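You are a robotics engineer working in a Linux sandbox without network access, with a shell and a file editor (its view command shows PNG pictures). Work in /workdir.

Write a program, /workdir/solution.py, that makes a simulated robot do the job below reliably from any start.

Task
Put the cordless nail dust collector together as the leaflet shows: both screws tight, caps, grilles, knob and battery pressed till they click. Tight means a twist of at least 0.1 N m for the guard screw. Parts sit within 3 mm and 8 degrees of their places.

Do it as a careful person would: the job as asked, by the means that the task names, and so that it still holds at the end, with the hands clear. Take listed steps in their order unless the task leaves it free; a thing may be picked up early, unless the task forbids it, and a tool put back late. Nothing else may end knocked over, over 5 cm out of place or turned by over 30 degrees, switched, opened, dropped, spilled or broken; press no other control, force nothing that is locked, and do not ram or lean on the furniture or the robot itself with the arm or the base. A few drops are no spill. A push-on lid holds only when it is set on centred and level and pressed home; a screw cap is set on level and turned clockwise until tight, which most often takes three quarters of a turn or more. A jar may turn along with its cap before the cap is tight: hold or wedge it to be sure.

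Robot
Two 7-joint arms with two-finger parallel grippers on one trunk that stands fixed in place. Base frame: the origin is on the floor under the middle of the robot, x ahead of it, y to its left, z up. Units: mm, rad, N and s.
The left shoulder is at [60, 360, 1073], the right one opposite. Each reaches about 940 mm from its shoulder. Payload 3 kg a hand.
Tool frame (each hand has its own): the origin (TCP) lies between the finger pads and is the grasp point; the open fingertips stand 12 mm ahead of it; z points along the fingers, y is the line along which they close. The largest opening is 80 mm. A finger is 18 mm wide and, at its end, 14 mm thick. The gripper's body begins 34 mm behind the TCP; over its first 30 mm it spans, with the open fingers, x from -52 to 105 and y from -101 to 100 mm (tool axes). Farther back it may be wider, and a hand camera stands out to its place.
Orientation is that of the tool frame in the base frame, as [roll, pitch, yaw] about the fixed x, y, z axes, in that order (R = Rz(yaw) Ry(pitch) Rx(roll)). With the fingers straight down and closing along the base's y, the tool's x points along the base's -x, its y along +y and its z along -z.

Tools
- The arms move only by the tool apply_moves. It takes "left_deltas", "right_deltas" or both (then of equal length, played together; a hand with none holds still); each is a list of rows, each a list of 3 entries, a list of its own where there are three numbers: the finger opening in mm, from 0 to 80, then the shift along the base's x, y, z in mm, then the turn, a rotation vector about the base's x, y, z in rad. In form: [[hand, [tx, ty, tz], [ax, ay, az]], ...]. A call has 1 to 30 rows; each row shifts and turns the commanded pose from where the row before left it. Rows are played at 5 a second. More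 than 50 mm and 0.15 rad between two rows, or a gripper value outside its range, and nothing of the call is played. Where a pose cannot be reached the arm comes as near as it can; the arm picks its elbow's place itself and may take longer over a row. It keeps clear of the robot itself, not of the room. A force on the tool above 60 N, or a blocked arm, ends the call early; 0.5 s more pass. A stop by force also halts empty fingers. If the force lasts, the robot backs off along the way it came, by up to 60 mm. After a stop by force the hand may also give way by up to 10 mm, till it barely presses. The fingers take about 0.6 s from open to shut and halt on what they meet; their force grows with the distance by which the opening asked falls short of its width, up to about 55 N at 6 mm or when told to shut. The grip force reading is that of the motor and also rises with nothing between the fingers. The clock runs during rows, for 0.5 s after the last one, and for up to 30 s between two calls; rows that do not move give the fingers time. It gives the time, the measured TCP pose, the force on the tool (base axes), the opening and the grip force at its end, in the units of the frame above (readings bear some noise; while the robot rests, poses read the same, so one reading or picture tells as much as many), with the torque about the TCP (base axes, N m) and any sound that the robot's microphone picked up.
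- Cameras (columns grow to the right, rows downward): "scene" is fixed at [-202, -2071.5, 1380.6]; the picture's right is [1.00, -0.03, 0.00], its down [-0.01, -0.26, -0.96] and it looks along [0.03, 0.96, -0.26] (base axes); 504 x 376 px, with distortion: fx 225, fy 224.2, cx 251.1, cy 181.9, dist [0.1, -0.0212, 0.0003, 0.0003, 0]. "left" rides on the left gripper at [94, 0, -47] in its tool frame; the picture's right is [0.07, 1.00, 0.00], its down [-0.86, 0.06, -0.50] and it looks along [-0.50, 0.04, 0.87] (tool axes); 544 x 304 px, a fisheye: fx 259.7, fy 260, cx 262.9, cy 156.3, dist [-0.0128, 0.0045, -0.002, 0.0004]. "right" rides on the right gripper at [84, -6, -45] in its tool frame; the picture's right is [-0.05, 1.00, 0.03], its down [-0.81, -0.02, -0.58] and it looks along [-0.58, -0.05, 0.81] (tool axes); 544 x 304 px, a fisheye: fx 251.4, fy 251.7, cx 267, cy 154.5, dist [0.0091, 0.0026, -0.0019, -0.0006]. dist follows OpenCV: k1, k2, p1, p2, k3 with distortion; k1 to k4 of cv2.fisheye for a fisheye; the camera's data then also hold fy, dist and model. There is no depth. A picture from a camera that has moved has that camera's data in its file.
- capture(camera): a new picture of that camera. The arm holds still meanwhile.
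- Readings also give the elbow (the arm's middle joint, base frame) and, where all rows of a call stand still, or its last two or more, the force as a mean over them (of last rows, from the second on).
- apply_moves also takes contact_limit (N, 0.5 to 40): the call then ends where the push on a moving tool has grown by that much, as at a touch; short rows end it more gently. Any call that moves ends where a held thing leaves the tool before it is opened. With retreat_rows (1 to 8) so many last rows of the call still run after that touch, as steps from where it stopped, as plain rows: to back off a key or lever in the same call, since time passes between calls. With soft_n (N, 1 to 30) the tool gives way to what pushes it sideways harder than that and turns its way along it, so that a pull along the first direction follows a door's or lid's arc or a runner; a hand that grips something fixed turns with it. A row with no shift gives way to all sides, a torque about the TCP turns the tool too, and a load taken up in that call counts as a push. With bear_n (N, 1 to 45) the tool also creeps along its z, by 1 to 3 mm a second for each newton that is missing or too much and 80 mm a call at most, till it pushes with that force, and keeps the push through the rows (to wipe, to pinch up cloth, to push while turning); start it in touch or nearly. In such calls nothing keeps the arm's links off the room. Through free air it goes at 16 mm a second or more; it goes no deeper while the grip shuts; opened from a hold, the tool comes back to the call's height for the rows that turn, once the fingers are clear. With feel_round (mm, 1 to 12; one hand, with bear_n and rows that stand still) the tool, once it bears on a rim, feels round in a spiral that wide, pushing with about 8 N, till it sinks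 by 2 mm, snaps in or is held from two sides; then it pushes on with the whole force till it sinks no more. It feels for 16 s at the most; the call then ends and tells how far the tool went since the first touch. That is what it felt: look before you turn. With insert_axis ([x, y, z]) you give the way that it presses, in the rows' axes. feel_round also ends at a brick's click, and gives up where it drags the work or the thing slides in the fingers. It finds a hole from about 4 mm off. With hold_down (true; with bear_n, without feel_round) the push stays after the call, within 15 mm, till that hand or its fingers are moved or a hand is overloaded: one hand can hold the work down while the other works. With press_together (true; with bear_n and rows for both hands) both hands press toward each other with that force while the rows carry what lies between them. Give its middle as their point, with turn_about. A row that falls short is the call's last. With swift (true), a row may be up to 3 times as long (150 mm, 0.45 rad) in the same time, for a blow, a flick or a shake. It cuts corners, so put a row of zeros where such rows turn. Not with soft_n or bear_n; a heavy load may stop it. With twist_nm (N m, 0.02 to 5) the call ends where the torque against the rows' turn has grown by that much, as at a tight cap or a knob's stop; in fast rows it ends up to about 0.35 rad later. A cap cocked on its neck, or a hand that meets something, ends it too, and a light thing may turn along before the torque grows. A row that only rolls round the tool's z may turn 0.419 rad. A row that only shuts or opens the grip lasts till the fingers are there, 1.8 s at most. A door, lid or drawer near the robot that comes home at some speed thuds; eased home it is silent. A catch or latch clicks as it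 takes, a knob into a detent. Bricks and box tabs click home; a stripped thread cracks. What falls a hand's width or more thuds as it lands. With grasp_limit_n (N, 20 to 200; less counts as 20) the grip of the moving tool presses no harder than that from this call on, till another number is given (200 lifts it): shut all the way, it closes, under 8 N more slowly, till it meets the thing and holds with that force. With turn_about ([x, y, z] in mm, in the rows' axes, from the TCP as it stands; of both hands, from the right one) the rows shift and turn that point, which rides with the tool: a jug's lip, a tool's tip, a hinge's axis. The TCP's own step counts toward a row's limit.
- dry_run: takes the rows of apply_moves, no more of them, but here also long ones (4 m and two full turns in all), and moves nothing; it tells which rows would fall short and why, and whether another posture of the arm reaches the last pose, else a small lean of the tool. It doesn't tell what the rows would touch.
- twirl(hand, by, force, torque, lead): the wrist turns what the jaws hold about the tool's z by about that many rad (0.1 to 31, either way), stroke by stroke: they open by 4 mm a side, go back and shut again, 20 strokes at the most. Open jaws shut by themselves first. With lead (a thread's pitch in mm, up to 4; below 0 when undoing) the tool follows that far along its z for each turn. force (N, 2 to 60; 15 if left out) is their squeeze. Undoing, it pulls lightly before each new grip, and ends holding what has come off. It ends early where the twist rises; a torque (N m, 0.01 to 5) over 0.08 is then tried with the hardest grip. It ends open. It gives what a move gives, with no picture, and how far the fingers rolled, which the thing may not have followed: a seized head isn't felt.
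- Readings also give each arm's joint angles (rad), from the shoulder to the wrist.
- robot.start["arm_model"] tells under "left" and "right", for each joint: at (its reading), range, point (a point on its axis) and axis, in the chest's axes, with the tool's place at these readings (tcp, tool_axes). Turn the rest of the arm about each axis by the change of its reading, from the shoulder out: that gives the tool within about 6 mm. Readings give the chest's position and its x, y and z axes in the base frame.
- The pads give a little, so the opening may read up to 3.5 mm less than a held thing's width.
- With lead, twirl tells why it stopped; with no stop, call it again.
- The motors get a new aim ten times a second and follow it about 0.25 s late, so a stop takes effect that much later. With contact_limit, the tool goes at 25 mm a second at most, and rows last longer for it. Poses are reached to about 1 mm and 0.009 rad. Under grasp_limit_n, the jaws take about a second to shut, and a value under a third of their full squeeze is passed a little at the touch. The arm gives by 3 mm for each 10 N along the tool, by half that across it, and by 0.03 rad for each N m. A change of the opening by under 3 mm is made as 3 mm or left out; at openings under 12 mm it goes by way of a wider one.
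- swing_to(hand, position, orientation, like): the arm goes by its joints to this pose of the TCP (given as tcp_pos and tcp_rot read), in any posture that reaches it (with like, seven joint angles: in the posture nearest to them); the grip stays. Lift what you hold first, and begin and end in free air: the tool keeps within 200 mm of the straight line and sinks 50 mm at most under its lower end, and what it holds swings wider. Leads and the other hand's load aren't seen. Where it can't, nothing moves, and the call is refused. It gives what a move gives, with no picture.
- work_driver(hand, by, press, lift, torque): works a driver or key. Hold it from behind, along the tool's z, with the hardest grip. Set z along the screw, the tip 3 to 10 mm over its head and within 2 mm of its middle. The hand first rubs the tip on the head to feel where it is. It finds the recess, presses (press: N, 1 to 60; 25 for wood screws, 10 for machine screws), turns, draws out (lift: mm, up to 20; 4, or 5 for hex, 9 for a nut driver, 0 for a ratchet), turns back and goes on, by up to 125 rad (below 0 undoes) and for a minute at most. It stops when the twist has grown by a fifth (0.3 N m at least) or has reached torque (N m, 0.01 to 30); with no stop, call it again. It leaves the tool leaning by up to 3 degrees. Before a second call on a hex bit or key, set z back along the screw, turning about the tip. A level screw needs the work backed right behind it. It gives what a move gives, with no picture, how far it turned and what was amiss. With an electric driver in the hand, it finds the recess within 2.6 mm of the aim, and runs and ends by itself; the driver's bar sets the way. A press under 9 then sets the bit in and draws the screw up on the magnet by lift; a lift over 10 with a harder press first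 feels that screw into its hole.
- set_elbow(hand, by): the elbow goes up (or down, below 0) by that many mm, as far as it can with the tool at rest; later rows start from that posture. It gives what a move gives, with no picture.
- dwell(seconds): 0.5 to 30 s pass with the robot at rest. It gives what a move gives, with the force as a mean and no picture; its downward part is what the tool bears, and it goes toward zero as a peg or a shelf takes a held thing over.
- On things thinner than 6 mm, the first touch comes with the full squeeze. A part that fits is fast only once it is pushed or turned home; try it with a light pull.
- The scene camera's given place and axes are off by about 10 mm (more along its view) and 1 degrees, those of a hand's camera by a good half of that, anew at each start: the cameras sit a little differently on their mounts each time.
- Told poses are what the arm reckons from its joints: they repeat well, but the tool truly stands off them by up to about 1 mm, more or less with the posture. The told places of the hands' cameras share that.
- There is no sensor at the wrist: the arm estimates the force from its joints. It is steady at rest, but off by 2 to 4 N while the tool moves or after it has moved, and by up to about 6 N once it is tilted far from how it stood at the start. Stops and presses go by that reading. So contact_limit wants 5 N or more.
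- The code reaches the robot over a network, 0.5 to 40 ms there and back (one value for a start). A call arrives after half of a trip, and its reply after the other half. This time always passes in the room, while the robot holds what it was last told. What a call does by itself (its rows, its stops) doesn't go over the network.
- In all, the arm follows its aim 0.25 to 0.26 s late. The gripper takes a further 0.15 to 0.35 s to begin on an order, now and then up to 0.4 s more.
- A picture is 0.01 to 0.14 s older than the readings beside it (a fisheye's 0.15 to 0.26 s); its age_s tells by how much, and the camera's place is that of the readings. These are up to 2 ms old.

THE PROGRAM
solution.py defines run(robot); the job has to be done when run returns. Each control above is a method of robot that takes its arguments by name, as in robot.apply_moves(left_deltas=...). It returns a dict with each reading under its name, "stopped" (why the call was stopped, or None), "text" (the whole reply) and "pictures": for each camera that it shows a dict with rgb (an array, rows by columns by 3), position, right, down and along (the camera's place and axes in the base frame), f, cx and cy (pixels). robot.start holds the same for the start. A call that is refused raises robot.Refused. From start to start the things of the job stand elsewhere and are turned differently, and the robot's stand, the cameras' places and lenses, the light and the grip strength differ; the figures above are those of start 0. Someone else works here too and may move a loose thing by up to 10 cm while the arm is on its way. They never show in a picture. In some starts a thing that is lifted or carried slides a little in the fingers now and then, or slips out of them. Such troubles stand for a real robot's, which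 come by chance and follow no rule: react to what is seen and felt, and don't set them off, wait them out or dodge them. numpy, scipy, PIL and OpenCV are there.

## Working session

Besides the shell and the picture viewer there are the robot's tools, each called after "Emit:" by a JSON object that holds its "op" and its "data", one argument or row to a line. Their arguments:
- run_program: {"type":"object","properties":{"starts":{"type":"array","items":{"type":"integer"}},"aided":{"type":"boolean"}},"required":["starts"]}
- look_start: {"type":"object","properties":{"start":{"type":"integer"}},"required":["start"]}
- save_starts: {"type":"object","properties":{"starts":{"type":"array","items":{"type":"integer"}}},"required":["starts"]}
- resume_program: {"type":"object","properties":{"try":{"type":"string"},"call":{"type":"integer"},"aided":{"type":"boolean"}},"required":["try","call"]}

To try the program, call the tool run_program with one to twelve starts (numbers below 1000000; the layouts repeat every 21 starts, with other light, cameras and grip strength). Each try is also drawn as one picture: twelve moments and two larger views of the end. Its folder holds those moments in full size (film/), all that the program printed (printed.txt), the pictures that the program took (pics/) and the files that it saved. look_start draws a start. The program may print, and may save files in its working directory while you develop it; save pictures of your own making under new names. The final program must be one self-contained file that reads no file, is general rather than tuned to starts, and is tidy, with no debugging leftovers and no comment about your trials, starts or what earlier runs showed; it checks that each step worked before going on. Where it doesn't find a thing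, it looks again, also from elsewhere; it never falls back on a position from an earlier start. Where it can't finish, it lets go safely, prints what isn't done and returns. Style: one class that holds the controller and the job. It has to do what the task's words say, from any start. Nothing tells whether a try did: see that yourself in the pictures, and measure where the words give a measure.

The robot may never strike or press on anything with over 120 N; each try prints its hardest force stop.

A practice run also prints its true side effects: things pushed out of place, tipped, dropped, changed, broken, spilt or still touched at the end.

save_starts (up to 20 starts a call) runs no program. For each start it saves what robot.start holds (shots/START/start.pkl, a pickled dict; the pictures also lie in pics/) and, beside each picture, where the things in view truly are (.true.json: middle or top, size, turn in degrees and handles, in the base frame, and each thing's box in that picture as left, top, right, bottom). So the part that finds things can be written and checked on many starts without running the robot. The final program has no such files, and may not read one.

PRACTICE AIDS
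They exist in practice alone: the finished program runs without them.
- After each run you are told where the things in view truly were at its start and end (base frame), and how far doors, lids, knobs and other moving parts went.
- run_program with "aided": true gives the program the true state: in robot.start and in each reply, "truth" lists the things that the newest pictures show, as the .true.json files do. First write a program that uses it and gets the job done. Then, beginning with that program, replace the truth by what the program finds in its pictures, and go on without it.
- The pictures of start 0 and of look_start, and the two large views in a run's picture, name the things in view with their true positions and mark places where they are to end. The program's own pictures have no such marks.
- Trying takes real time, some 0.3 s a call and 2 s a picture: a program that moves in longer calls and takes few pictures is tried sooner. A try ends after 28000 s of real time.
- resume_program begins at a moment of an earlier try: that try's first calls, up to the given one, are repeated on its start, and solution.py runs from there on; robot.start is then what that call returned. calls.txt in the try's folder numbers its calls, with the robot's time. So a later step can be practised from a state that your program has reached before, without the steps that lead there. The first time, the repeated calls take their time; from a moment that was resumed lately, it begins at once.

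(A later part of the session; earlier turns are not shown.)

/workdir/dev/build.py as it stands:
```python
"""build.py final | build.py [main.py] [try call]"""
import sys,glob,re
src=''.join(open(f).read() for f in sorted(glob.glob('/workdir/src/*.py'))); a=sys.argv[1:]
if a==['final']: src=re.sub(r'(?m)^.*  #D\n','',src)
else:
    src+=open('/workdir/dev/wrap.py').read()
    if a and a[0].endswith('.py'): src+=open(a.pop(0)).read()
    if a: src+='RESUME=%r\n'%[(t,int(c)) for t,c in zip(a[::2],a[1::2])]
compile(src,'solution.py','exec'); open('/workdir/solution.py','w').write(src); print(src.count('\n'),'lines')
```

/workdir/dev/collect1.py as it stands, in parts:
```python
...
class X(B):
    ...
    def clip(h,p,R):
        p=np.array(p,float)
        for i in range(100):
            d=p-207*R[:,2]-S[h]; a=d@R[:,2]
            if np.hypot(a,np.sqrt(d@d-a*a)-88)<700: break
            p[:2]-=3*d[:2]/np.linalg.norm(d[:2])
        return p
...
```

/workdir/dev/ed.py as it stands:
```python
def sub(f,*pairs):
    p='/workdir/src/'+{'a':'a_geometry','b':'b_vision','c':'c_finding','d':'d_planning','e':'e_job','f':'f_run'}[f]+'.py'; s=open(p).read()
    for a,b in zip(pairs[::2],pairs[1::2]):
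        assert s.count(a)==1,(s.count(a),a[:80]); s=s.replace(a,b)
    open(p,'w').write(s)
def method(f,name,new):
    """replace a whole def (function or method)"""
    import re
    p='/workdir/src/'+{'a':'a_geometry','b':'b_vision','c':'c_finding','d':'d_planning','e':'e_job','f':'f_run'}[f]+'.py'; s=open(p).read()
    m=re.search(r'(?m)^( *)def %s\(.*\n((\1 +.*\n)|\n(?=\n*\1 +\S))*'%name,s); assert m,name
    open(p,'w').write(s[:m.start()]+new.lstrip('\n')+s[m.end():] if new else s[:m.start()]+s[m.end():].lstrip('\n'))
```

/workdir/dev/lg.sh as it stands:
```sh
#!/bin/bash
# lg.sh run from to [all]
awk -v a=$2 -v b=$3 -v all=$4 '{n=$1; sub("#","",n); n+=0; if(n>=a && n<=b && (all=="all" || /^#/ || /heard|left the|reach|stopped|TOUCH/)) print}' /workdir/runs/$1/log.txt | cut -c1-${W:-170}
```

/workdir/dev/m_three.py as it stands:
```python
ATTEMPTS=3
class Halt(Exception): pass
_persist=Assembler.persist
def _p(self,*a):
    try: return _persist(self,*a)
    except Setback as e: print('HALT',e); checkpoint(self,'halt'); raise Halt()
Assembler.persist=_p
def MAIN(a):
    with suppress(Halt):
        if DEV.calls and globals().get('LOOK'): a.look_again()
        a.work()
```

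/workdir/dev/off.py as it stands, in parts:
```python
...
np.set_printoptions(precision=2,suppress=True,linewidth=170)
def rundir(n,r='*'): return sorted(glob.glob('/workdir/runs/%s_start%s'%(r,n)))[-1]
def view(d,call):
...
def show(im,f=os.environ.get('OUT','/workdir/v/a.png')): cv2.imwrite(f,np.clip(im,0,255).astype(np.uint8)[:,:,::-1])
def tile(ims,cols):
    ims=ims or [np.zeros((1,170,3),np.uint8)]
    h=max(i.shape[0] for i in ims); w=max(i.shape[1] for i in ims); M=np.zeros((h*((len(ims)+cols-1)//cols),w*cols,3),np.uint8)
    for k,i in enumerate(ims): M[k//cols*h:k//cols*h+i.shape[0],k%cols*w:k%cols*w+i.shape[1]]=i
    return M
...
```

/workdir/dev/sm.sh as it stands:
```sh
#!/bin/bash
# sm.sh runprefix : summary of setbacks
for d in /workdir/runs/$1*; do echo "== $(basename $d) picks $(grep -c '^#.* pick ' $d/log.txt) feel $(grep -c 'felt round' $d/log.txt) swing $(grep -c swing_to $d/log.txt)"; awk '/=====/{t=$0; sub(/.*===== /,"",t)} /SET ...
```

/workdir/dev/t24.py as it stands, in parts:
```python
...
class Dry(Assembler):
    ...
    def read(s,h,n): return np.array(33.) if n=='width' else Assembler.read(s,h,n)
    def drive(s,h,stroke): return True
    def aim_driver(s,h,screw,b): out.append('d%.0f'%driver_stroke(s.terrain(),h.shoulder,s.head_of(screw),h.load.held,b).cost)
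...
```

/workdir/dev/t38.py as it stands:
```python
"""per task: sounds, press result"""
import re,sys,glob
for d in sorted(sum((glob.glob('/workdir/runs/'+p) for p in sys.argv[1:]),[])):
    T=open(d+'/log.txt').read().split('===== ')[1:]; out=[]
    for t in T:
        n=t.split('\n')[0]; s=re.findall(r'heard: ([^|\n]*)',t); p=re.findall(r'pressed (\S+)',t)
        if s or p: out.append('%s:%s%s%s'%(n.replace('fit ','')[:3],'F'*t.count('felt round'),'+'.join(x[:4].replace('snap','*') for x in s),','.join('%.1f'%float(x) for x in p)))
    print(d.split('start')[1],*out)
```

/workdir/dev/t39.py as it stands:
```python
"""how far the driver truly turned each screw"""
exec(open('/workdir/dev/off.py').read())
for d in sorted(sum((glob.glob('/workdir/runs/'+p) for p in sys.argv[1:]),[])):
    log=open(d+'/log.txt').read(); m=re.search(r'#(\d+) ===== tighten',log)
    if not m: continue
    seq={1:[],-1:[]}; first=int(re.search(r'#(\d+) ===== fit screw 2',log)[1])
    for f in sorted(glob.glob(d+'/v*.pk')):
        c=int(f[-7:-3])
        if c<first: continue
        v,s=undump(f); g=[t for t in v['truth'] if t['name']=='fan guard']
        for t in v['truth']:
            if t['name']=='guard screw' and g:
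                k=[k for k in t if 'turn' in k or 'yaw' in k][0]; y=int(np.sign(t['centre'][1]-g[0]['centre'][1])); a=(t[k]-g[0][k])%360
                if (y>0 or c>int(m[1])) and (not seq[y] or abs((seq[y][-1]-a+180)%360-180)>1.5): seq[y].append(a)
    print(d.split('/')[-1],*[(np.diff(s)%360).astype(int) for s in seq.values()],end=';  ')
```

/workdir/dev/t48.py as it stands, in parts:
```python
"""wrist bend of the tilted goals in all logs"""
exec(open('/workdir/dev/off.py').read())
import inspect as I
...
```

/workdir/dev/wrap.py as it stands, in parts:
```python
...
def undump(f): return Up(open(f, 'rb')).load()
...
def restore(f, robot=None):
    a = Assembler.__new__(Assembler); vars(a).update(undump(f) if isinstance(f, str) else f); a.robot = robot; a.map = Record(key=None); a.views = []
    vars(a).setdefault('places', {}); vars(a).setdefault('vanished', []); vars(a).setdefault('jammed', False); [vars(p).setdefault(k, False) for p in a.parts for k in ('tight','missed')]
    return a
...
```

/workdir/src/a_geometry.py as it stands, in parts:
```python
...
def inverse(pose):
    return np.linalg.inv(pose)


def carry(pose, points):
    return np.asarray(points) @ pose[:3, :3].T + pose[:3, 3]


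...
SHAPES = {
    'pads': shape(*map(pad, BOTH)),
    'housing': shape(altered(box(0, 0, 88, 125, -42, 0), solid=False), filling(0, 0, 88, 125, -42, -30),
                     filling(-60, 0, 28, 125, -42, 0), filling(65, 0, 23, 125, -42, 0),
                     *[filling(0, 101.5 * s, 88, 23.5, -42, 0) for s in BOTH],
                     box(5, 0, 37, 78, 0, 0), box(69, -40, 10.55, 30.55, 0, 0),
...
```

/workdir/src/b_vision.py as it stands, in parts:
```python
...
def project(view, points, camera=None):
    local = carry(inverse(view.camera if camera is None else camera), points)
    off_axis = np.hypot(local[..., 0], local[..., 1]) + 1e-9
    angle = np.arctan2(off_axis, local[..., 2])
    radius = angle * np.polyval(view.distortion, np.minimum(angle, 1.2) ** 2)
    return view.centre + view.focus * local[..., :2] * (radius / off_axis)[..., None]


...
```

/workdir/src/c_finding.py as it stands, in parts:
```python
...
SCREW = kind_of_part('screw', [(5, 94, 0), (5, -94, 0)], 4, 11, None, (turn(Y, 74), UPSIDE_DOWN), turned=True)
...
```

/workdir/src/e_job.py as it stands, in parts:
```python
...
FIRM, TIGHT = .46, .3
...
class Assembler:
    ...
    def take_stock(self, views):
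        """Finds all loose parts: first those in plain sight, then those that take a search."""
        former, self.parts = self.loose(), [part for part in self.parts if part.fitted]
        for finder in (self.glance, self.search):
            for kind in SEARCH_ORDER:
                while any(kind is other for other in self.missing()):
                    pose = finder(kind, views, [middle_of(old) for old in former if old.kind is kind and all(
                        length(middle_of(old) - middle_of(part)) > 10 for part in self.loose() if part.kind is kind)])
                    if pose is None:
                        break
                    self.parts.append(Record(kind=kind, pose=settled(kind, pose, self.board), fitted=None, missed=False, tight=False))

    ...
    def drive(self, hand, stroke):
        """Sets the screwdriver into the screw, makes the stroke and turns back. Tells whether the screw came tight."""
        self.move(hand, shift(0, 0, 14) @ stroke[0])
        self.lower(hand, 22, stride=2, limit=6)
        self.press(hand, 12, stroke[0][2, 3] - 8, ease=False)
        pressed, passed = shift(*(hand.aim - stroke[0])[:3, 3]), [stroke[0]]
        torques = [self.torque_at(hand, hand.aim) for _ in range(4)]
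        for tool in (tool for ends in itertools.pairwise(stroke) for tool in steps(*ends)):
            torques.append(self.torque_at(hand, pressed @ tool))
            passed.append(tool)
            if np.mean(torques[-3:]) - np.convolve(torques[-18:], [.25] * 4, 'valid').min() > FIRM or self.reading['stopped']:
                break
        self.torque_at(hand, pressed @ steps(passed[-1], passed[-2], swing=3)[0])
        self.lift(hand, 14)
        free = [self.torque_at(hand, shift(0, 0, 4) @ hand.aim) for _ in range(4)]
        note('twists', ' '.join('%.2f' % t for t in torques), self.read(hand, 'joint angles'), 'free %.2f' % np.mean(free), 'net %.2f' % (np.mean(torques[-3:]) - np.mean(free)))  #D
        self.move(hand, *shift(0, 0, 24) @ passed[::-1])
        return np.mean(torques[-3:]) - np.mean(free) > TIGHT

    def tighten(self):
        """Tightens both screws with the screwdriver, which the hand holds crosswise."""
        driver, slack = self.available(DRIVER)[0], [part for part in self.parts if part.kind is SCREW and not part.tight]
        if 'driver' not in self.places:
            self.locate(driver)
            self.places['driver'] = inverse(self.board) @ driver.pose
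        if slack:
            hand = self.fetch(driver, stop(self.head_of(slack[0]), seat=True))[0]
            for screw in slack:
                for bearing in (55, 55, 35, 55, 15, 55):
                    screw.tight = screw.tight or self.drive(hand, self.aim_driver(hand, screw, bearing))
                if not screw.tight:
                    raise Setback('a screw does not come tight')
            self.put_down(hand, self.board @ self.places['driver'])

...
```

```bash
cd /workdir && python3 - <<'E'
exec(open('/workdir/dev/ed.py').read())
sub('e','''        """Sets the screwdriver into the screw, makes the stroke and turns back. Tells whether the screw came tight."""
''','''        """Sets the screwdriver into the screw, makes the stroke and turns back.

        Tells 1 if the screw came up firm, and one half if it only was stiff at the end of the stroke.
        """
''','''            if np.mean(torques[-3:]) - np.convolve(torques[-18:], [.25] * 4, 'valid').min() > FIRM or self.reading['stopped']:
''','''            firm = np.mean(torques[-3:]) - np.convolve(torques[-18:], [.25] * 4, 'valid').min() > FIRM
            if firm or self.reading['stopped']:
''','''        return np.mean(torques[-3:]) - np.mean(free) > TIGHT
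''','''        return (1 if firm else .5) * (np.mean(torques[-3:]) - np.mean(free) > TIGHT)
''','part.kind is SCREW and not part.tight]','part.kind is SCREW and part.tight < 1]',
'''                    screw.tight = screw.tight or self.drive(hand, self.aim_driver(hand, screw, bearing))
                if not screw.tight:
''','''                    if screw.tight < 1:
                        screw.tight += self.drive(hand, self.aim_driver(hand, screw, bearing))
                if screw.tight < 1:
''','missed=False, tight=False','missed=False, tight=0')
E
python3 dev/build.py dev/m_three.py
```

```text
2119 lines
```

Emit:
{"op": "run_program", "data": {
  "starts": [53,54,55,56,57,58,59,70],
  "aided": true
}}

```text
start 53: the program ran to its end; ended at 1395 s after 781 calls; force stops 0; side effects: none; picture: runs/052_start53/film.png
truly, at the start (base frame, mm): fan guard middle [918.0, 192.0, 754.0], turned 143.0 degrees; fan wheel middle [733.0, 252.0, 751.0], turned -33.0 degrees; filter cartridge middle [840.0, -296.0, 751.0], turned -98.0 degrees; fan wheel middle [628.0, 31.0, 751.0], turned 160.0 degrees; filter cartridge middle [765.0, -408.0, 751.0], turned 130.0 degrees; wrist rest middle [617.0, 195.0, 757.0], turned 75.0 degrees; hub cap middle [809.0, 65.0, 747.0], turned 40.0 degrees; guard screw middle [599.0, -46.0, 746.0], turned 128.0 degrees; filter grille middle [795.0, -503.0, 747.0], turned -99.0 degrees; hub cap middle [748.0, 46.0, 747.0], turned -79.0 degrees; filter grille middle [705.0, -499.0, 747.0], turned 155.0 degrees; speed knob middle [590.0, -241.0, 750.0], turned 142.0 degrees; battery pack middle [610.0, -151.0, 752.0], turned 100.0 degrees; cross screwdriver middle [601.0, -382.0, 757.0], turned -96.0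 degrees; dust collector housing middle [749.0, -105.0, 768.0], turned -96.0 degrees; dust collector board middle [744.0, -105.0, 744.0], turned -96.0 degrees
truly, at the end (base frame, mm): fan guard middle [757.0, -109.0, 796.0], turned 84.0 degrees; filter cartridge middle [762.0, -67.0, 797.0], turned -96.0 degrees; filter cartridge middle [753.0, -149.0, 797.0], turned 85.0 degrees; wrist rest middle [686.0, -101.0, 791.0], turned 84.0 degrees; guard screw middle [767.0, -15.0, 784.0], turned 55.0 degrees; filter grille middle [762.0, -67.0, 806.0], turned -96.0 degrees; guard screw middle [748.0, -202.0, 784.0], turned -106.0 degrees; filter grille middle [753.0, -149.0, 806.0], turned 85.0 degrees; speed knob middle [828.0, -45.0, 793.0], turned 108.0 degrees; battery pack middle [817.0, -154.0, 783.0], turned 85.0 degrees; cross screwdriver middle [607.0, -385.0, 757.0], turned -96.0 degrees
sim 1395 real 2583 cpu 246 calls 781 rss 534

start 54: the program ran to its end; ended at 1296 s after 758 calls; force stops 0; side effects: none; picture: runs/052_start54/film.png
truly, at the start (base frame, mm): fan guard middle [897.0, 218.0, 744.0], turned 104.0 degrees; fan wheel middle [730.0, 268.0, 741.0], turned -149.0 degrees; filter cartridge middle [807.0, -326.0, 742.0], turned -155.0 degrees; fan wheel middle [713.0, 149.0, 741.0], turned -138.0 degrees; filter cartridge middle [884.0, -413.0, 742.0], turned -175.0 degrees; wrist rest middle [632.0, 195.0, 750.0], turned 90.0 degrees; hub cap middle [594.0, -22.0, 737.0], turned -176.0 degrees; guard screw middle [596.0, -236.0, 736.0], turned -169.0 degrees; filter grille middle [832.0, -544.0, 737.0], turned 120.0 degrees; hub cap middle [587.0, 199.0, 737.0], turned -120.0 degrees; guard screw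 middle [698.0, -585.0, 724.0], turned 38.0 degrees; filter grille middle [746.0, -474.0, 737.0], turned -83.0 degrees; speed knob middle [594.0, -103.0, 740.0], turned -89.0 degrees; battery pack middle [714.0, -394.0, 742.0], turned -14.0 degrees; cross screwdriver middle [625.0, -405.0, 747.0], turned -90.0 degrees; dust collector housing middle [744.0, -114.0, 758.0], turned -90.0 degrees
truly, at the end (base frame, mm): fan guard middle [748.0, -114.0, 786.0], turned 90.0 degrees; filter cartridge middle [749.0, -74.0, 788.0], turned -90.0 degrees; filter cartridge middle [749.0, -155.0, 788.0], turned -90.0 degrees; wrist rest middle [677.0, -115.0, 781.0], turned 90.0 degrees; guard screw middle [748.0, -20.0, 774.0], turned 21.0 degrees; filter grille middle [748.0, -74.0, 796.0], turned 91.0 degrees; guard screw middle [749.0, -208.0, 774.0], turned 45.0 degrees; filter grille middle [749.0, -155.0, 796.0], turned -90.0 degrees; speed knob middle [812.0, -44.0, 783.0], turned -59.0 degrees; battery pack middle [813.0, -154.0, 773.0], turned 90.0 degrees; cross screwdriver middle [629.0, -404.0, 747.0], turned -89.0 degrees
sim 1296 real 2427 cpu 198 calls 758 rss 554

start 55: the program ran to its end; ended at 1790 s after 942 calls; force stops 0; side effects: none; picture: runs/052_start55/film.png
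truly, at the start (base frame, mm): fan guard middle [837.0, 154.0, 747.0], turned 84.0 degrees; fan wheel middle [738.0, 253.0, 744.0], turned -129.0 degrees; filter cartridge middle [750.0, -376.0, 745.0], turned -72.0 degrees; fan wheel middle [721.0, 66.0, 744.0], turned 98.0 degrees; filter cartridge middle [857.0, -438.0, 745.0], turned 30.0 degrees; wrist rest middle [649.0, 179.0, 753.0], turned -25.0 degrees; hub cap middle [610.0, 155.0, 740.0], turned -151.0 degrees; guard screw middle [818.0, -477.0, 739.0], turned 67.0 degrees; filter grille middle [799.0, -550.0, 740.0], turned 109.0 degrees; hub cap middle [635.0, 1.0, 740.0], turned 153.0 degrees; filter grille middle [694.0, -523.0, 740.0], turned -109.0 degrees; speed knob middle [587.0, -147.0, 743.0], turned -9.0 degrees; battery pack middle [872.0, -108.0, 745.0], turned 101.0 degrees; dust collector housing middle [740.0, -129.0, 761.0], turned -93.0 degrees; dust collector board middle [735.0, -129.0, 737.0], turned -93.0 degrees; cross screwdriver middle [604.0, -412.0, 750.0], turned -93.0 degrees
truly, at the end (base frame, mm): fan guard middle [744.0, -131.0, 789.0], turned 86.0 degrees; filter cartridge middle [747.0, -90.0, 791.0], turned -94.0 degrees; filter cartridge middle [742.0, -171.0, 791.0], turned 86.0 degrees; wrist rest middle [673.0, -126.0, 784.0], turned -94.0 degrees; guard screw middle [750.0, -38.0, 777.0], turned 19.0 degrees; filter grille middle [742.0, -171.0, 799.0], turned 86.0 degrees; guard screw middle [737.0, -225.0, 777.0], turned 77.0 degrees; filter grille middle [747.0, -90.0, 799.0], turned -94.0 degrees; speed knob middle [812.0, -66.0, 786.0], turned 32.0 degrees; battery pack middle [805.0, -176.0, 776.0], turned -94.0 degrees; cross screwdriver middle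 [601.0, -412.0, 750.0], turned -95.0 degrees
sim 1790 real 3251 cpu 463 calls 942 rss 542

start 56: the program ran to its end; ended at 1448 s after 860 calls; force stops 0; side effects: none; picture: runs/052_start56/film.png
truly, at the start (base frame, mm): fan guard middle [856.0, 222.0, 745.0], turned 94.0 degrees; fan wheel middle [713.0, 308.0, 742.0], turned 117.0 degrees; filter cartridge middle [863.0, -275.0, 742.0], turned -179.0 degrees; fan wheel middle [724.0, 213.0, 742.0], turned 133.0 degrees; filter cartridge middle [901.0, -369.0, 742.0], turned -69.0 degrees; wrist rest middle [637.0, 229.0, 751.0], turned 94.0 degrees; hub cap middle [762.0, 368.0, 738.0], turned -87.0 degrees; guard screw middle [664.0, -227.0, 737.0], turned -170.0 degrees; filter grille middle [881.0, -464.0, 738.0], turned -152.0 degrees; hub cap middle [598.0, 121.0, 738.0], turned 67.0 degrees; guard screw middle [630.0, -183.0, 737.0], turned -41.0 degrees; filter grille middle [785.0, -251.0, 738.0], turned -174.0 degrees; speed knob middle [727.0, -338.0, 741.0], turned -173.0 degrees; battery pack middle [612.0, -65.0, 743.0], turned 63.0 degrees; cross screwdriver middle [674.0, -370.0, 748.0], turned -86.0 degrees; dust collector housing middle [771.0, -71.0, 759.0], turned -86.0 degrees
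truly, at the end (base frame, mm): fan guard middle [775.0, -71.0, 787.0], turned 94.0 degrees; filter cartridge middle [772.0, -30.0, 788.0], turned -86.0 degrees; filter cartridge middle [778.0, -112.0, 788.0], turned -85.0 degrees; wrist rest middle [704.0, -76.0, 782.0], turned 94.0 degrees; guard screw middle [782.0, -165.0, 775.0], turned -148.0 degrees; filter grille middle [772.0, -30.0, 797.0], turned 93.0 degrees; guard screw middle [768.0, 23.0, 775.0], turned 39.0 degrees; filter grille middle [778.0, -112.0, 797.0], turned 95.0 degrees; speed knob middle [834.0, 3.0, 784.0], turned 152.0 degrees; battery pack middle [842.0, -106.0, 774.0], turned -86.0 degrees; cross screwdriver middle [676.0, -371.0, 748.0], turned -86.0 degrees
sim 1448 real 2840 cpu 233 calls 860 rss 529

start 57: the program ran to its end; ended at 1714 s after 905 calls; force stops 0; side effects: none; picture: runs/052_start57/film.png
truly, at the start (base frame, mm): fan guard middle [825.0, 268.0, 734.0], turned -79.0 degrees; fan wheel middle [663.0, 389.0, 731.0], turned 34.0 degrees; filter cartridge middle [795.0, -214.0, 732.0], turned 26.0 degrees; fan wheel middle [702.0, 248.0, 731.0], turned -161.0 degrees; filter cartridge middle [915.0, -323.0, 732.0], turned 177.0 degrees; wrist rest middle [593.0, 45.0, 739.0], turned 97.0 degrees; hub cap middle [661.0, 127.0, 727.0], turned 137.0 degrees; guard screw middle [713.0, -252.0, 727.0], turned -120.0 degrees; filter grille middle [928.0, -434.0, 728.0], turned -60.0 degrees; hub cap middle [880.0, 124.0, 727.0], turned -89.0 degrees; guard screw middle [732.0, -364.0, 727.0], turned -84.0 degrees; filter grille middle [805.0, -474.0, 726.0], turned 155.0 degrees; speed knob middle [744.0, -327.0, 730.0], turned 144.0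 degrees; battery pack middle [817.0, -297.0, 745.0], turned 104.0 degrees; cross screwdriver middle [678.0, -328.0, 738.0], turned -85.0 degrees; dust collector housing middle [770.0, -28.0, 749.0], turned -85.0 degrees
truly, at the end (base frame, mm): fan guard middle [776.0, -29.0, 776.0], turned -84.0 degrees; filter cartridge middle [779.0, -70.0, 778.0], turned 96.0 degrees; filter cartridge middle [771.0, 11.0, 778.0], turned -84.0 degrees; wrist rest middle [704.0, -36.0, 772.0], turned 96.0 degrees; guard screw middle [766.0, 64.0, 765.0], turned 43.0 degrees; filter grille middle [779.0, -70.0, 787.0], turned -84.0 degrees; filter grille middle [771.0, 11.0, 787.0], turned 96.0 degrees; speed knob middle [832.0, 47.0, 773.0], turned 111.0 degrees; battery pack middle [843.0, -62.0, 763.0], turned 96.0 degrees; cross screwdriver middle [679.0, -330.0, 738.0], turned -85.0 degrees
sim 1714 real 3102 cpu 401 calls 905 rss 531

start 58: the program ran to its end; ended at 1637 s after 871 calls; force stops 0; side effects: none; picture: runs/052_start58/film.png
truly, at the start (base frame, mm): fan guard middle [855.0, 283.0, 748.0], turned 97.0 degrees; fan wheel middle [731.0, 404.0, 745.0], turned -52.0 degrees; filter cartridge middle [843.0, -203.0, 746.0], turned -68.0 degrees; fan wheel middle [736.0, 267.0, 745.0], turned -62.0 degrees; filter cartridge middle [604.0, -126.0, 746.0], turned 20.0 degrees; wrist rest middle [625.0, 377.0, 751.0], turned -91.0 degrees; hub cap middle [572.0, 153.0, 733.0], turned 109.0 degrees; filter grille middle [888.0, -437.0, 739.0], turned 150.0 degrees; hub cap middle [610.0, 126.0, 741.0], turned -157.0 degrees; guard screw middle [774.0, -300.0, 741.0], turned 82.0 degrees; filter grille middle [855.0, -323.0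, 742.0], turned -160.0 degrees; speed knob middle [674.0, -327.0, 744.0], turned -32.0 degrees; battery pack middle [791.0, -390.0, 746.0], turned -80.0 degrees; cross screwdriver middle [611.0, -305.0, 752.0], turned -92.0 degrees; dust collector housing middle [743.0, -20.0, 763.0], turned -92.0 degrees; dust collector board middle [738.0, -20.0, 738.0], turned -92.0 degrees
truly, at the end (base frame, mm): fan guard middle [750.0, -21.0, 790.0], turned 88.0 degrees; filter cartridge middle [748.0, -62.0, 792.0], turned -92.0 degrees; filter cartridge middle [752.0, 20.0, 792.0], turned 87.0 degrees; wrist rest middle [678.0, -18.0, 786.0], turned -92.0 degrees; guard screw middle [746.0, -115.0, 779.0], turned -165.0 degrees; filter grille middle [748.0, -62.0, 801.0], turned 88.0 degrees; guard screw middle [754.0, 72.0, 779.0], turned 15.0 degrees; filter grille middle [752.0, 20.0, 801.0], turned 87.0 degrees; speed knob middle [817.0, 46.0, 787.0], turned -61.0 degrees; battery pack middle [812.0, -64.0, 778.0], turned -92.0 degrees; cross screwdriver middle [614.0, -306.0, 752.0], turned -93.0 degrees
sim 1637 real 2993 cpu 344 calls 871 rss 537

start 59: the program ran to its end; ended at 1339 s after 734 calls; force stops 0; side effects: none; picture: runs/052_start59/film.png
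truly, at the start (base frame, mm): fan guard middle [867.0, 241.0, 742.0], turned 106.0 degrees; fan wheel middle [754.0, 279.0, 739.0], turned 116.0 degrees; filter cartridge middle [784.0, -362.0, 740.0], turned 165.0 degrees; fan wheel middle [826.0, 51.0, 739.0], turned -95.0 degrees; filter cartridge middle [780.0, -482.0, 740.0], turned -135.0 degrees; wrist rest middle [689.0, 117.0, 748.0], turned -145.0 degrees; hub cap middle [595.0, -55.0, 735.0], turned -76.0 degrees; guard screw middle [583.0, -253.0, 734.0], turned 133.0 degrees; filter grille middle [755.0, -581.0, 735.0], turned -62.0 degrees; hub cap middle [592.0, -146.0, 735.0], turned -131.0 degrees; guard screw middle [701.0, -496.0, 734.0], turned 130.0 degrees; filter grille middle [656.0, -562.0, 735.0], turned -111.0 degrees; speed knob middle [641.0, -391.0, 738.0], turned 117.0 degrees; battery pack middle [700.0, -436.0, 740.0], turned 53.0 degrees; cross screwdriver middle [590.0, -423.0, 745.0], turned -96.0 degrees; dust collector housing middle [740.0, -147.0, 756.0], turned -96.0 degrees
truly, at the end (base frame, mm): fan guard middle [744.0, -149.0, 784.0], turned 83.0 degrees; filter cartridge middle [748.0, -108.0, 786.0], turned -97.0 degrees; filter cartridge middle [739.0, -189.0, 786.0], turned -97.0 degrees; wrist rest middle [673.0, -140.0, 779.0], turned -96.0 degrees; guard screw middle [733.0, -242.0, 772.0], turned -150.0 degrees; filter grille middle [739.0, -189.0, 794.0], turned -96.0 degrees; guard screw middle [754.0, -55.0, 772.0], turned 90.0 degrees; filter grille middle [748.0, -108.0, 794.0], turned -97.0 degrees; speed knob middle [815.0, -86.0, 781.0], turned 154.0 degrees; battery pack middle [803.0, -195.0, 771.0], turned 84.0 degrees; cross screwdriver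 middle [592.0, -423.0, 745.0], turned -97.0 degrees
sim 1339 real 2481 cpu 249 calls 734 rss 534

start 70: the program ran to its end; ended at 1499 s after 838 calls; force stops 0; side effects: none; picture: runs/052_start70/film.png
truly, at the start (base frame, mm): fan guard middle [829.0, 283.0, 742.0], turned 128.0 degrees; fan wheel middle [688.0, 317.0, 739.0], turned -173.0 degrees; filter cartridge middle [838.0, -253.0, 740.0], turned -109.0 degrees; fan wheel middle [707.0, 224.0, 739.0], turned 7.0 degrees; filter cartridge middle [812.0, -385.0, 740.0], turned -34.0 degrees; wrist rest middle [553.0, 250.0, 741.0], turned 105.0 degrees; hub cap middle [599.0, -27.0, 735.0], turned -106.0 degrees; guard screw middle [588.0, -90.0, 734.0], turned 50.0 degrees; filter grille middle [813.0, -481.0, 735.0], turned -85.0 degrees; hub cap middle [702.0, 88.0, 735.0], turned 120.0 degrees; filter grille middle [692.0, -457.0, 735.0], turned -8.0 degrees; speed knob middle [641.0, -392.0, 738.0], turned 106.0 degrees; battery pack middle [584.0, -210.0, 740.0], turned -180.0 degrees; cross screwdriver middle [602.0, -369.0, 745.0], turned -90.0 degrees; dust collector housing middle [723.0, -80.0, 756.0], turned -90.0 degrees; dust collector board middle [718.0, -80.0, 732.0], turned -90.0 degrees
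truly, at the end (base frame, mm): fan guard middle [732.0, -81.0, 784.0], turned 89.0 degrees; filter cartridge middle [733.0, -123.0, 786.0], turned -91.0 degrees; filter cartridge middle [732.0, -41.0, 786.0], turned 89.0 degrees; wrist rest middle [660.0, -81.0, 779.0], turned 90.0 degrees; guard screw middle [733.0, 13.0, 772.0], turned 54.0 degrees; filter grille middle [733.0, -123.0, 794.0], turned -90.0 degrees; guard screw middle [731.0, -175.0, 772.0], turned -112.0 degrees; filter grille middle [732.0, -41.0, 794.0], turned -91.0 degrees; speed knob middle [797.0, -12.0, 781.0], turned 138.0 degrees; battery pack middle [796.0, -122.0, 771.0], turned 89.0 degrees; cross screwdriver middle [606.0, -370.0, 745.0], turned -92.0 degrees
sim 1499 real 2815 cpu 269 calls 838 rss 525
```

```bash
cd /workdir; dev/sm.sh 052 | cut -c1-200; python3 dev/t39.py '052*'; echo; python3 dev/t38.py '052*' | cut -c1-260; grep -n -i "leaflet" dev/*.py | cut -c1-140 | head -20
```

```text
== 052_start53 picks 18 feel 0 swing 1
== 052_start54 picks 16 feel 1 swing 0
== 052_start55 picks 22 feel 1 swing 0
[fit screw 1] #219 SETBACK it is no longer there
[tighten the screws] #479 SETBACK it slipped out of the fingers
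[tighten the screws] #546 SETBACK no hand can get at it
== 052_start56 picks 17 feel 2 swing 2
[tighten the screws]   400 l n16 t775/1568 [589.7 260.1 946.6] w79.9/0 left hand out of reach, approached as far as the arm can: row 7 (row 7: joint 5, 6 at its end (1 is 
[tighten the screws]   401 l n4 t776/1569 [589.2 260.8 954. ] w79.9/0 left hand out of reach, approached as far as the arm can: row 2 (row 2: joint 5, 6 at its end (1 is a
[tighten the screws]   445 l n16 t832/1693 [590.5 259.8 946.7] w79.9/0 left hand out of reach, approached as far as the arm can: row 7 (row 7: joint 5, 6 at its end (1 is 
[tighten the screws]   446 l n4 t833/1694 [589.8 259.6 953.9] w79.9/0 left hand out of reach, approached as far as the arm can: row 2 (row 2: joint 5, 6 at its end (1 is a
== 052_start57 picks 20 feel 5 swing 0
[fit grille 1] #689 SETBACK it is no longer there
== 052_start58 picks 21 feel 3 swing 2
[tighten the screws]   493 l n19 t978/1826 [556.8 204.1 949.9] w80.0/0 left hand out of reach, approached as far as the arm can: row 9 (row 9: joint 5, 6 at its end (1 is 
[tighten the screws]   494 l n4 t979/1827 [555.9 204.3 956.2] w80.0/0 left hand out of reach, approached as far as the arm can: row 2 (row 2: joint 5, 6 at its end (1 is a
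[tighten the screws]   530 l n16 t1030/1933 [562.1 300.2 951.4] w80.0/0 left hand out of reach, approached as far as the arm can: row 8 (row 8: joint 5, 6 at its end (1 is
[tighten the screws]   531 l n4 t1030/1934 [560.9 300.7 956.4] w80.0/0 left hand out of reach, approached as far as the arm can: row 2 (row 2: joint 5, 6 at its end (1 is 
[fit grille 2] #671 SETBACK it is no longer there
== 052_start59 picks 17 feel 1 swing 1
== 052_start70 picks 21 feel 5 swing 1
[tighten the screws]   415 l n16 t822/1552 [578.9 267.9 946.6] w79.9/0 left hand out of reach, approached as far as the arm can: row 7 (row 7: joint 5, 6 at its end (1 is 
[tighten the screws]   416 l n4 t824/1554 [577.4 268.7 951.1] w79.9/0 left hand out of reach, approached as far as the arm can: row 2 (row 2: joint 5, 6 at its end (1 is a
[fit filter 1] #511 SETBACK the grip missed
052_start53 [334] [330];  052_start54 [326] [339 349];  052_start55 [319] [336];  052_start56 [342 353] [333 339];  052_start57 [319 350] [346 311];  052_start58 [ 74 286  74 286  74 318] [297];  052_start59 [342] [325];  052_start70 [331] [346];  
53 cap:*0.1 cap:*-0.3 gua:-0.2 fil:-0.4 fil:-0.7 gri:*0.1 gri:*-0.2 bat:*0.0 kno:*-0.5 res:-0.4
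54 cap:*-0.5 cap:F*-0.4 gua:-0.1 fil:-0.4 fil:-0.4 gri:*0.1 gri:*0.0 bat:*0.0 kno:*-1.0 res:-0.3
55 cap:*-0.4 cap:*-0.6 gua:0.1 fil:-0.7 fil:-0.8 gri:*-0.3 gri:*-0.4 bat:*-0.2 kno:F*-0.8 res:-0.1
56 cap:*-0.5 cap:F*-0.3 gua:0.1 fil:-0.5 fil:-0.2 gri:*-0.2 gri:*-0.3 bat:*0.4 kno:F*-0.9 res:-0.1
57 cap:F*-0.6 cap:*-0.5 gua:-0.1 fil:-0.5 fil:F-0.6 gri:F*-0.2 gri:*-0.3 bat:*0.4 kno:F*-0.8 res:-0.1
58 cap:F*-0.6 cap:*-0.4 gua:-0.2 fil:-0.9 fil:-0.4 gri:*-0.2 gri:*0.5 bat:*0.6 kno:F*-0.9 res:F-0.2
59 cap:*0.1 cap:*0.1 gua:-0.2 fil:-0.6 fil:-0.7 gri:F*-0.5 gri:*-0.3 bat:*0.1 kno:*-0.6 res:0.0
70 cap:*-0.3 cap:F*-0.3 gua:-0.1 fil:-0.5 fil:-0.3 gri:F*-0.2 gri:F*-0.2 bat:F*-0.1 kno:*-0.7 res:F0.0
dev/off_old.py:23:NAMES={'fan':'fan wheel','cap':'hub cap','guard':'fan guard','screw':'guard screw','filter':'filter cartridge','grille':'f
dev/t12.py:5:    things=[(SHAPES['housing'],H),(SHAPES['leaflet'],leaf),(shape(*SHAPES['board'].solids[1:]),H)]+[(SHAPES[k],p) for k,p in fo
dev/t16.py:10:            t0=time.time(); ter=make_terrain([(SHAPES['housing'],H),(SHAPES['board'],H),(SHAPES['leaflet'],leaf)]+[(SHAPES[g[0
dev/t35.py:5:    poses = sweep(views, SHAPES['leaflet'], poses, lattice(spread(32, 2), spread(36, 3), [0]), 6, screens)
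dev/t35.py:6:    return best_fit(views, SHAPES['leaflet'], poses, fr, screens=screens).pose
dev/t35.py:9:    V,a=survey_of(d); T=[t for f in sorted(glob.glob(d+'/v*.pk'))[:30] for t in undump(f)[0]['truth'] if 'leaflet' in t['name']
dev/t35.py:13:        L=fl(V,a.housing,m,fr); c=carry(L,SHAPES['leaflet'].middle)
dev/t6.py:12:                if nm==t['name'] and k not in('board','leaflet'):
dev/t7.py:3:print([t for t in T if 'leaflet' in t['name']],H[:3,3])
dev/t8.py:7:    form=SHAPES['leaflet']
dev/t8.py:11:    t=[t for t in T if 'leaflet' in t['name']][0]; d=inverse(H)@b.pose
dev/t9.py:3:    vs=[V[k] for k in ('o_r','o_l','s1_r','s2_l','c3_r','c0_r')]; scr=[(SHAPES['housing'],H)]; form=SHAPES['leaflet']
dev/wrap.py:7:NAMES={'fan':'fan wheel','cap':'hub cap','guard':'fan guard','screw':'guard screw','filter':'filter cartridge','grille':'filte
```

```bash
cd /workdir && grep -n "'leaflet'" src/a_geometry.py; cat > dev/t49.py <<'E'
"""rectified leaflets of runs"""
exec(open('/workdir/dev/off.py').read())
ims=[]
for d in sorted(sum((glob.glob('/workdir/runs/'+p) for p in sys.argv[1:]),[])):
    a=restore(sorted(glob.glob(d+'/ck*.pk'))[1]); h=SHAPES['leaflet'].solids[0].hull; lo,hi=h.min(0),h.max(0)
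    G=np.stack(np.meshgrid(np.linspace(hi[0],lo[0],265),np.linspace(hi[1],lo[1],420),[hi[2]],indexing='ij'),-1)[:,:,0]; P=carry(a.leaflet,G); best=(0,None)
    for f in sorted(glob.glob(d+'/v*.pk'))[:60]:
        v=Record(**undump(f)[0]); Q=P[::33,::42].reshape(-1,3); u=project(v,Q); ok=((u>0)&(u<(543,303))).all(1)&(carry(inverse(v.camera),Q)[:,2]>0)
        s=ok.mean()**3*np.ptp(u,axis=0).prod()
        if s>best[0]: best=(s,v)
    v=best[1]; u=project(v,P.reshape(-1,3)).reshape(265,420,2).astype(np.float32); im=cv2.remap(v.image,u[...,0],u[...,1],cv2.INTER_CUBIC); cv2.putText(im,d[-7:],(2,12),0,.42,(255,0,0),1); ims.append(im)
show(tile(ims,3))
E
python3 dev/t49.py '052_start5[3-8]'
```

```text
208:    'leaflet': shape(box(160, 0, 160, 210, -6, 0)),
```

View /workdir/v/a.png

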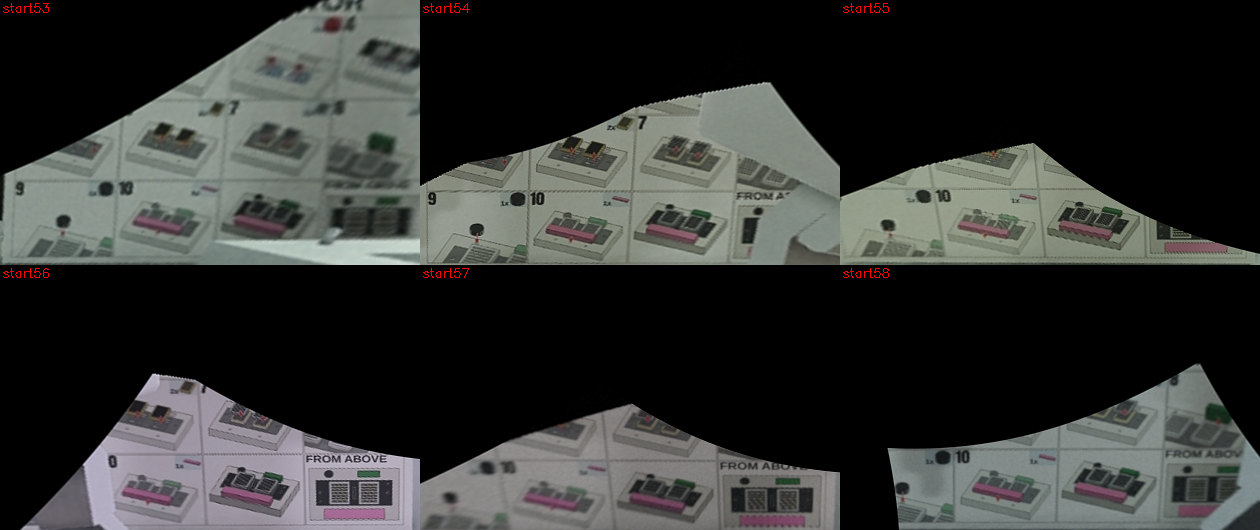

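```bash
cd /workdir && cat > dev/t49.py <<'E'
"""rectified leaflets of runs"""
exec(open('/workdir/dev/off.py').read())
import warnings; warnings.simplefilter('ignore')
ims=[]
for d in sorted(sum((glob.glob('/workdir/runs/'+p) for p in sys.argv[1:]),[])):
    a=restore(sorted(glob.glob(d+'/ck*.pk'))[1]); h=SHAPES['leaflet'].solids[0].hull; lo,hi=h.min(0),h.max(0)
    G=np.stack(np.meshgrid(np.linspace(hi[0]*.64,lo[0],150),np.linspace(hi[1],lo[1],320),[hi[2]],indexing='ij'),-1)[:,:,0]; P=carry(a.leaflet,G).reshape(-1,3); S=[]
    for f in sorted(glob.glob(d+'/v*.pk'))[13:]:
        v=Record(**undump(f)[0]); u=project(v,P); ok=((u>0)&(u<(543,225))).all(1)&(carry(inverse(v.camera),P)[:,2]>0)
        if ok.mean()>.03:
            u=u.reshape(150,320,2).astype(np.float32); im=cv2.remap(v.image,u[...,0],u[...,1],cv2.INTER_LINEAR).astype(np.float32); im[~ok.reshape(150,320)]=np.nan; S.append(im)
    im=np.nan_to_num(np.nanmedian(S,0)*1.4).clip(0,255).astype(np.uint8); cv2.putText(im,d[-2:],(2,12),0,.42,(255,0,0),1); ims.append(im)
show(tile(ims,4))
E
python3 dev/t49.py '051*' '052*' '050_start[234][3685]'
```

```text
(no output)
```

View /workdir/v/a.png

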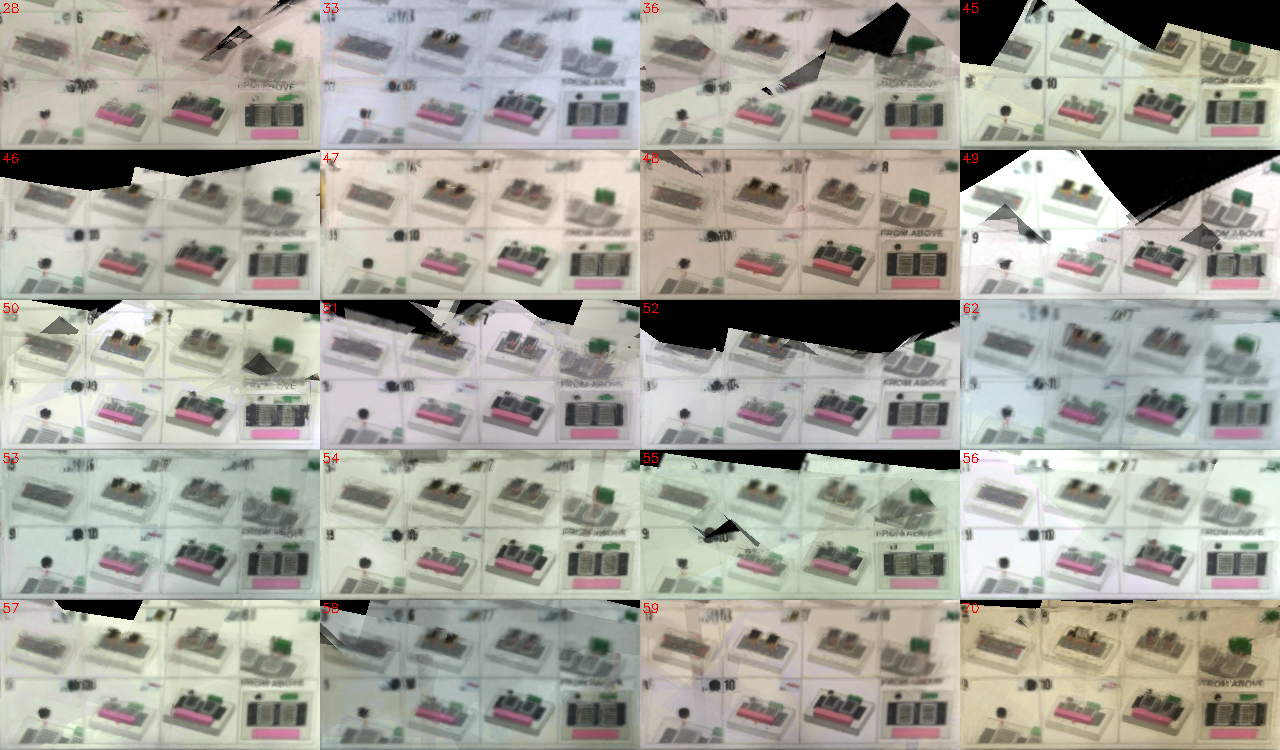

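```bash
cd /workdir; W=170 dev/lg.sh 052_start55 470 600 | grep -v "find\|housing" | head -34; W=170 dev/lg.sh 052_start70 500 512 all | tail -12
```

```text
#473 inspect 0.74 driver@[ 513. -400.  750.] err[ 0.   4.8 -0.3] t87/0
#473 plan driver 1.08 right 0 direct <[ 518. -335.  755.] [-38.   3.] 86> <[664. -32. 954.] [40. 30.] 126>
#475 pick driver right <[ 518. -335.  755.] [-38.   3.] 86> 0.65 127 [-1.   0.5  0. ] driver@[ 513. -400.  750.] err[ 0.   4.8 -0.4] t88/0
  479 r n28 t1004/1850 [ 525.  -260.8  813. ] F [-1. -3.  0.] M0.10 w0.0/23 stopped in row 6 (right hand): the held thing left the tool; the commanded pose is now the mea
#479 SETBACK it slipped out of the fingers
#500 board board@[ 646. -123.  738.] err[0.3 0.9 0.9] t0/0
#505 inspect 0.73 driver@[ 516. -361.  749.] err[ 1.9  4.8 -0.5] t87/22
#505 plan driver 1.54 left 0 direct <[ 519. -296.  755.] [-38.   2.] 87> <[664. -28. 954.] [-46.  20.] -114>
#509 pick driver left <[ 519. -296.  755.] [-38.   2.] 87> 0.34 121 [1.2 1.  0.2] driver@[ 516. -361.  750.] err[ 1.9  4.8 -0.4] t88/22
#519 tip 0.70 [ 4.  -0.3  2.1] [ 1.  -0.9  1.9] driver@[665. -32. 912.] err[ 2.2 -3.1  7. ] t1/87
  521 l n12 t1142/2068 [660.8 -27.7 958.4] F [ 0.  3. -4.] M-0.16 w32.8/46 conta=6 TOUCH8
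#544 twists -0.18 -0.17 -0.19 -0.18 0.10 0.04 -0.08 0.00 0.02 0.02 0.18 0.07 0.36 0.22 0.29 [-0.5  1.   1.2  1.7 -0.   0.7 -1.4] free 0.13 net 0.16
#546 SETBACK no hand can get at it
#574 board board@[ 646. -123.  738.] err[0.3 0.8 0.9] t0/0
#578 inspect 0.73 driver@[ 522. -364.  749.] err[-0.3  5.1 -0.6] t87/0
#578 plan driver 2.49 right 2 direct <[ 518. -298.  755.] [-32.  -2.] 93> <[664. -32. 954.] [45. 33.] 126>
#580 pick driver right <[ 518. -298.  755.] [-32.  -2.] 93> 0.67 120 [-0.8  1.1 -0.3] driver@[ 522. -364.  750.] err[-0.3  5.1 -0.4] t88/0
#589 tip 0.62 [-3.9  4.3  0.3] [ 0.9  1.1 -0. ] driver@[660. -28. 910.] err[-2.6  4.2  5.7] t2/88
  591 r n12 t1297/2319 [665.5 -32.  955.4] F [-2. -0. -0.] M-0.11 w32.2/46 conta=6 TOUCH9
  502 r n7 t941/1792 [ 712.7 -323.5  813.9] F [-2.  0.  2.] M0.17 w80.0/0 
  504 r n6 t943/1794 [ 791.2 -337.5  814.1] F [-2.  1.  2.] M0.22 w80.0/0 
#505 inspect 0.47 filter@[ 756. -368.  739.] err[-13.3  -2.3  -0.5] t4/0
#505 plan filter 0.00 right 0 direct <[ 756. -368.  752.] [-0. -0.] 59> <[660. -39. 798.] [ 0. -0.] 90>
  506 r n8 t957/1817 [ 756.  -367.5  784.5] F [-2.  1.  1.] M0.15 w80.0/0 
#507 pick filter right <[ 756. -368.  752.] [-0. -0.] 59> 0.44 79 [-0.4  0.4 -0.6] filter@[ 756. -368.  740.] err[-13.3  -2.3   0.3] t0/0
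  508 r n7 t959/1819 [ 755.9 -367.9  752.9] F [-0.  2.  2.] M0.05 w80.0/0 conta=8 
  509 r n2 t961/1823 [ 755.9 -367.8  752.9] F [-0.  2.  2.] M0.04 w49.0/43 grasp=200 
  510 r n2 t962/1825 [ 755.9 -367.8  753. ] F [-0.  2.  2.] M0.04 w57.0/0 
  511 r n2 t963/1826 [ 755.8 -368.1  776.1] F [-1.  1.  0.] M0.14 w57.0/0 
#511 SETBACK the grip missed
  512 r n14 t967/1828 [ 556.1 -438.   927.4] F [-1.  0.  1.] M-0.04 w80.0/0 
```

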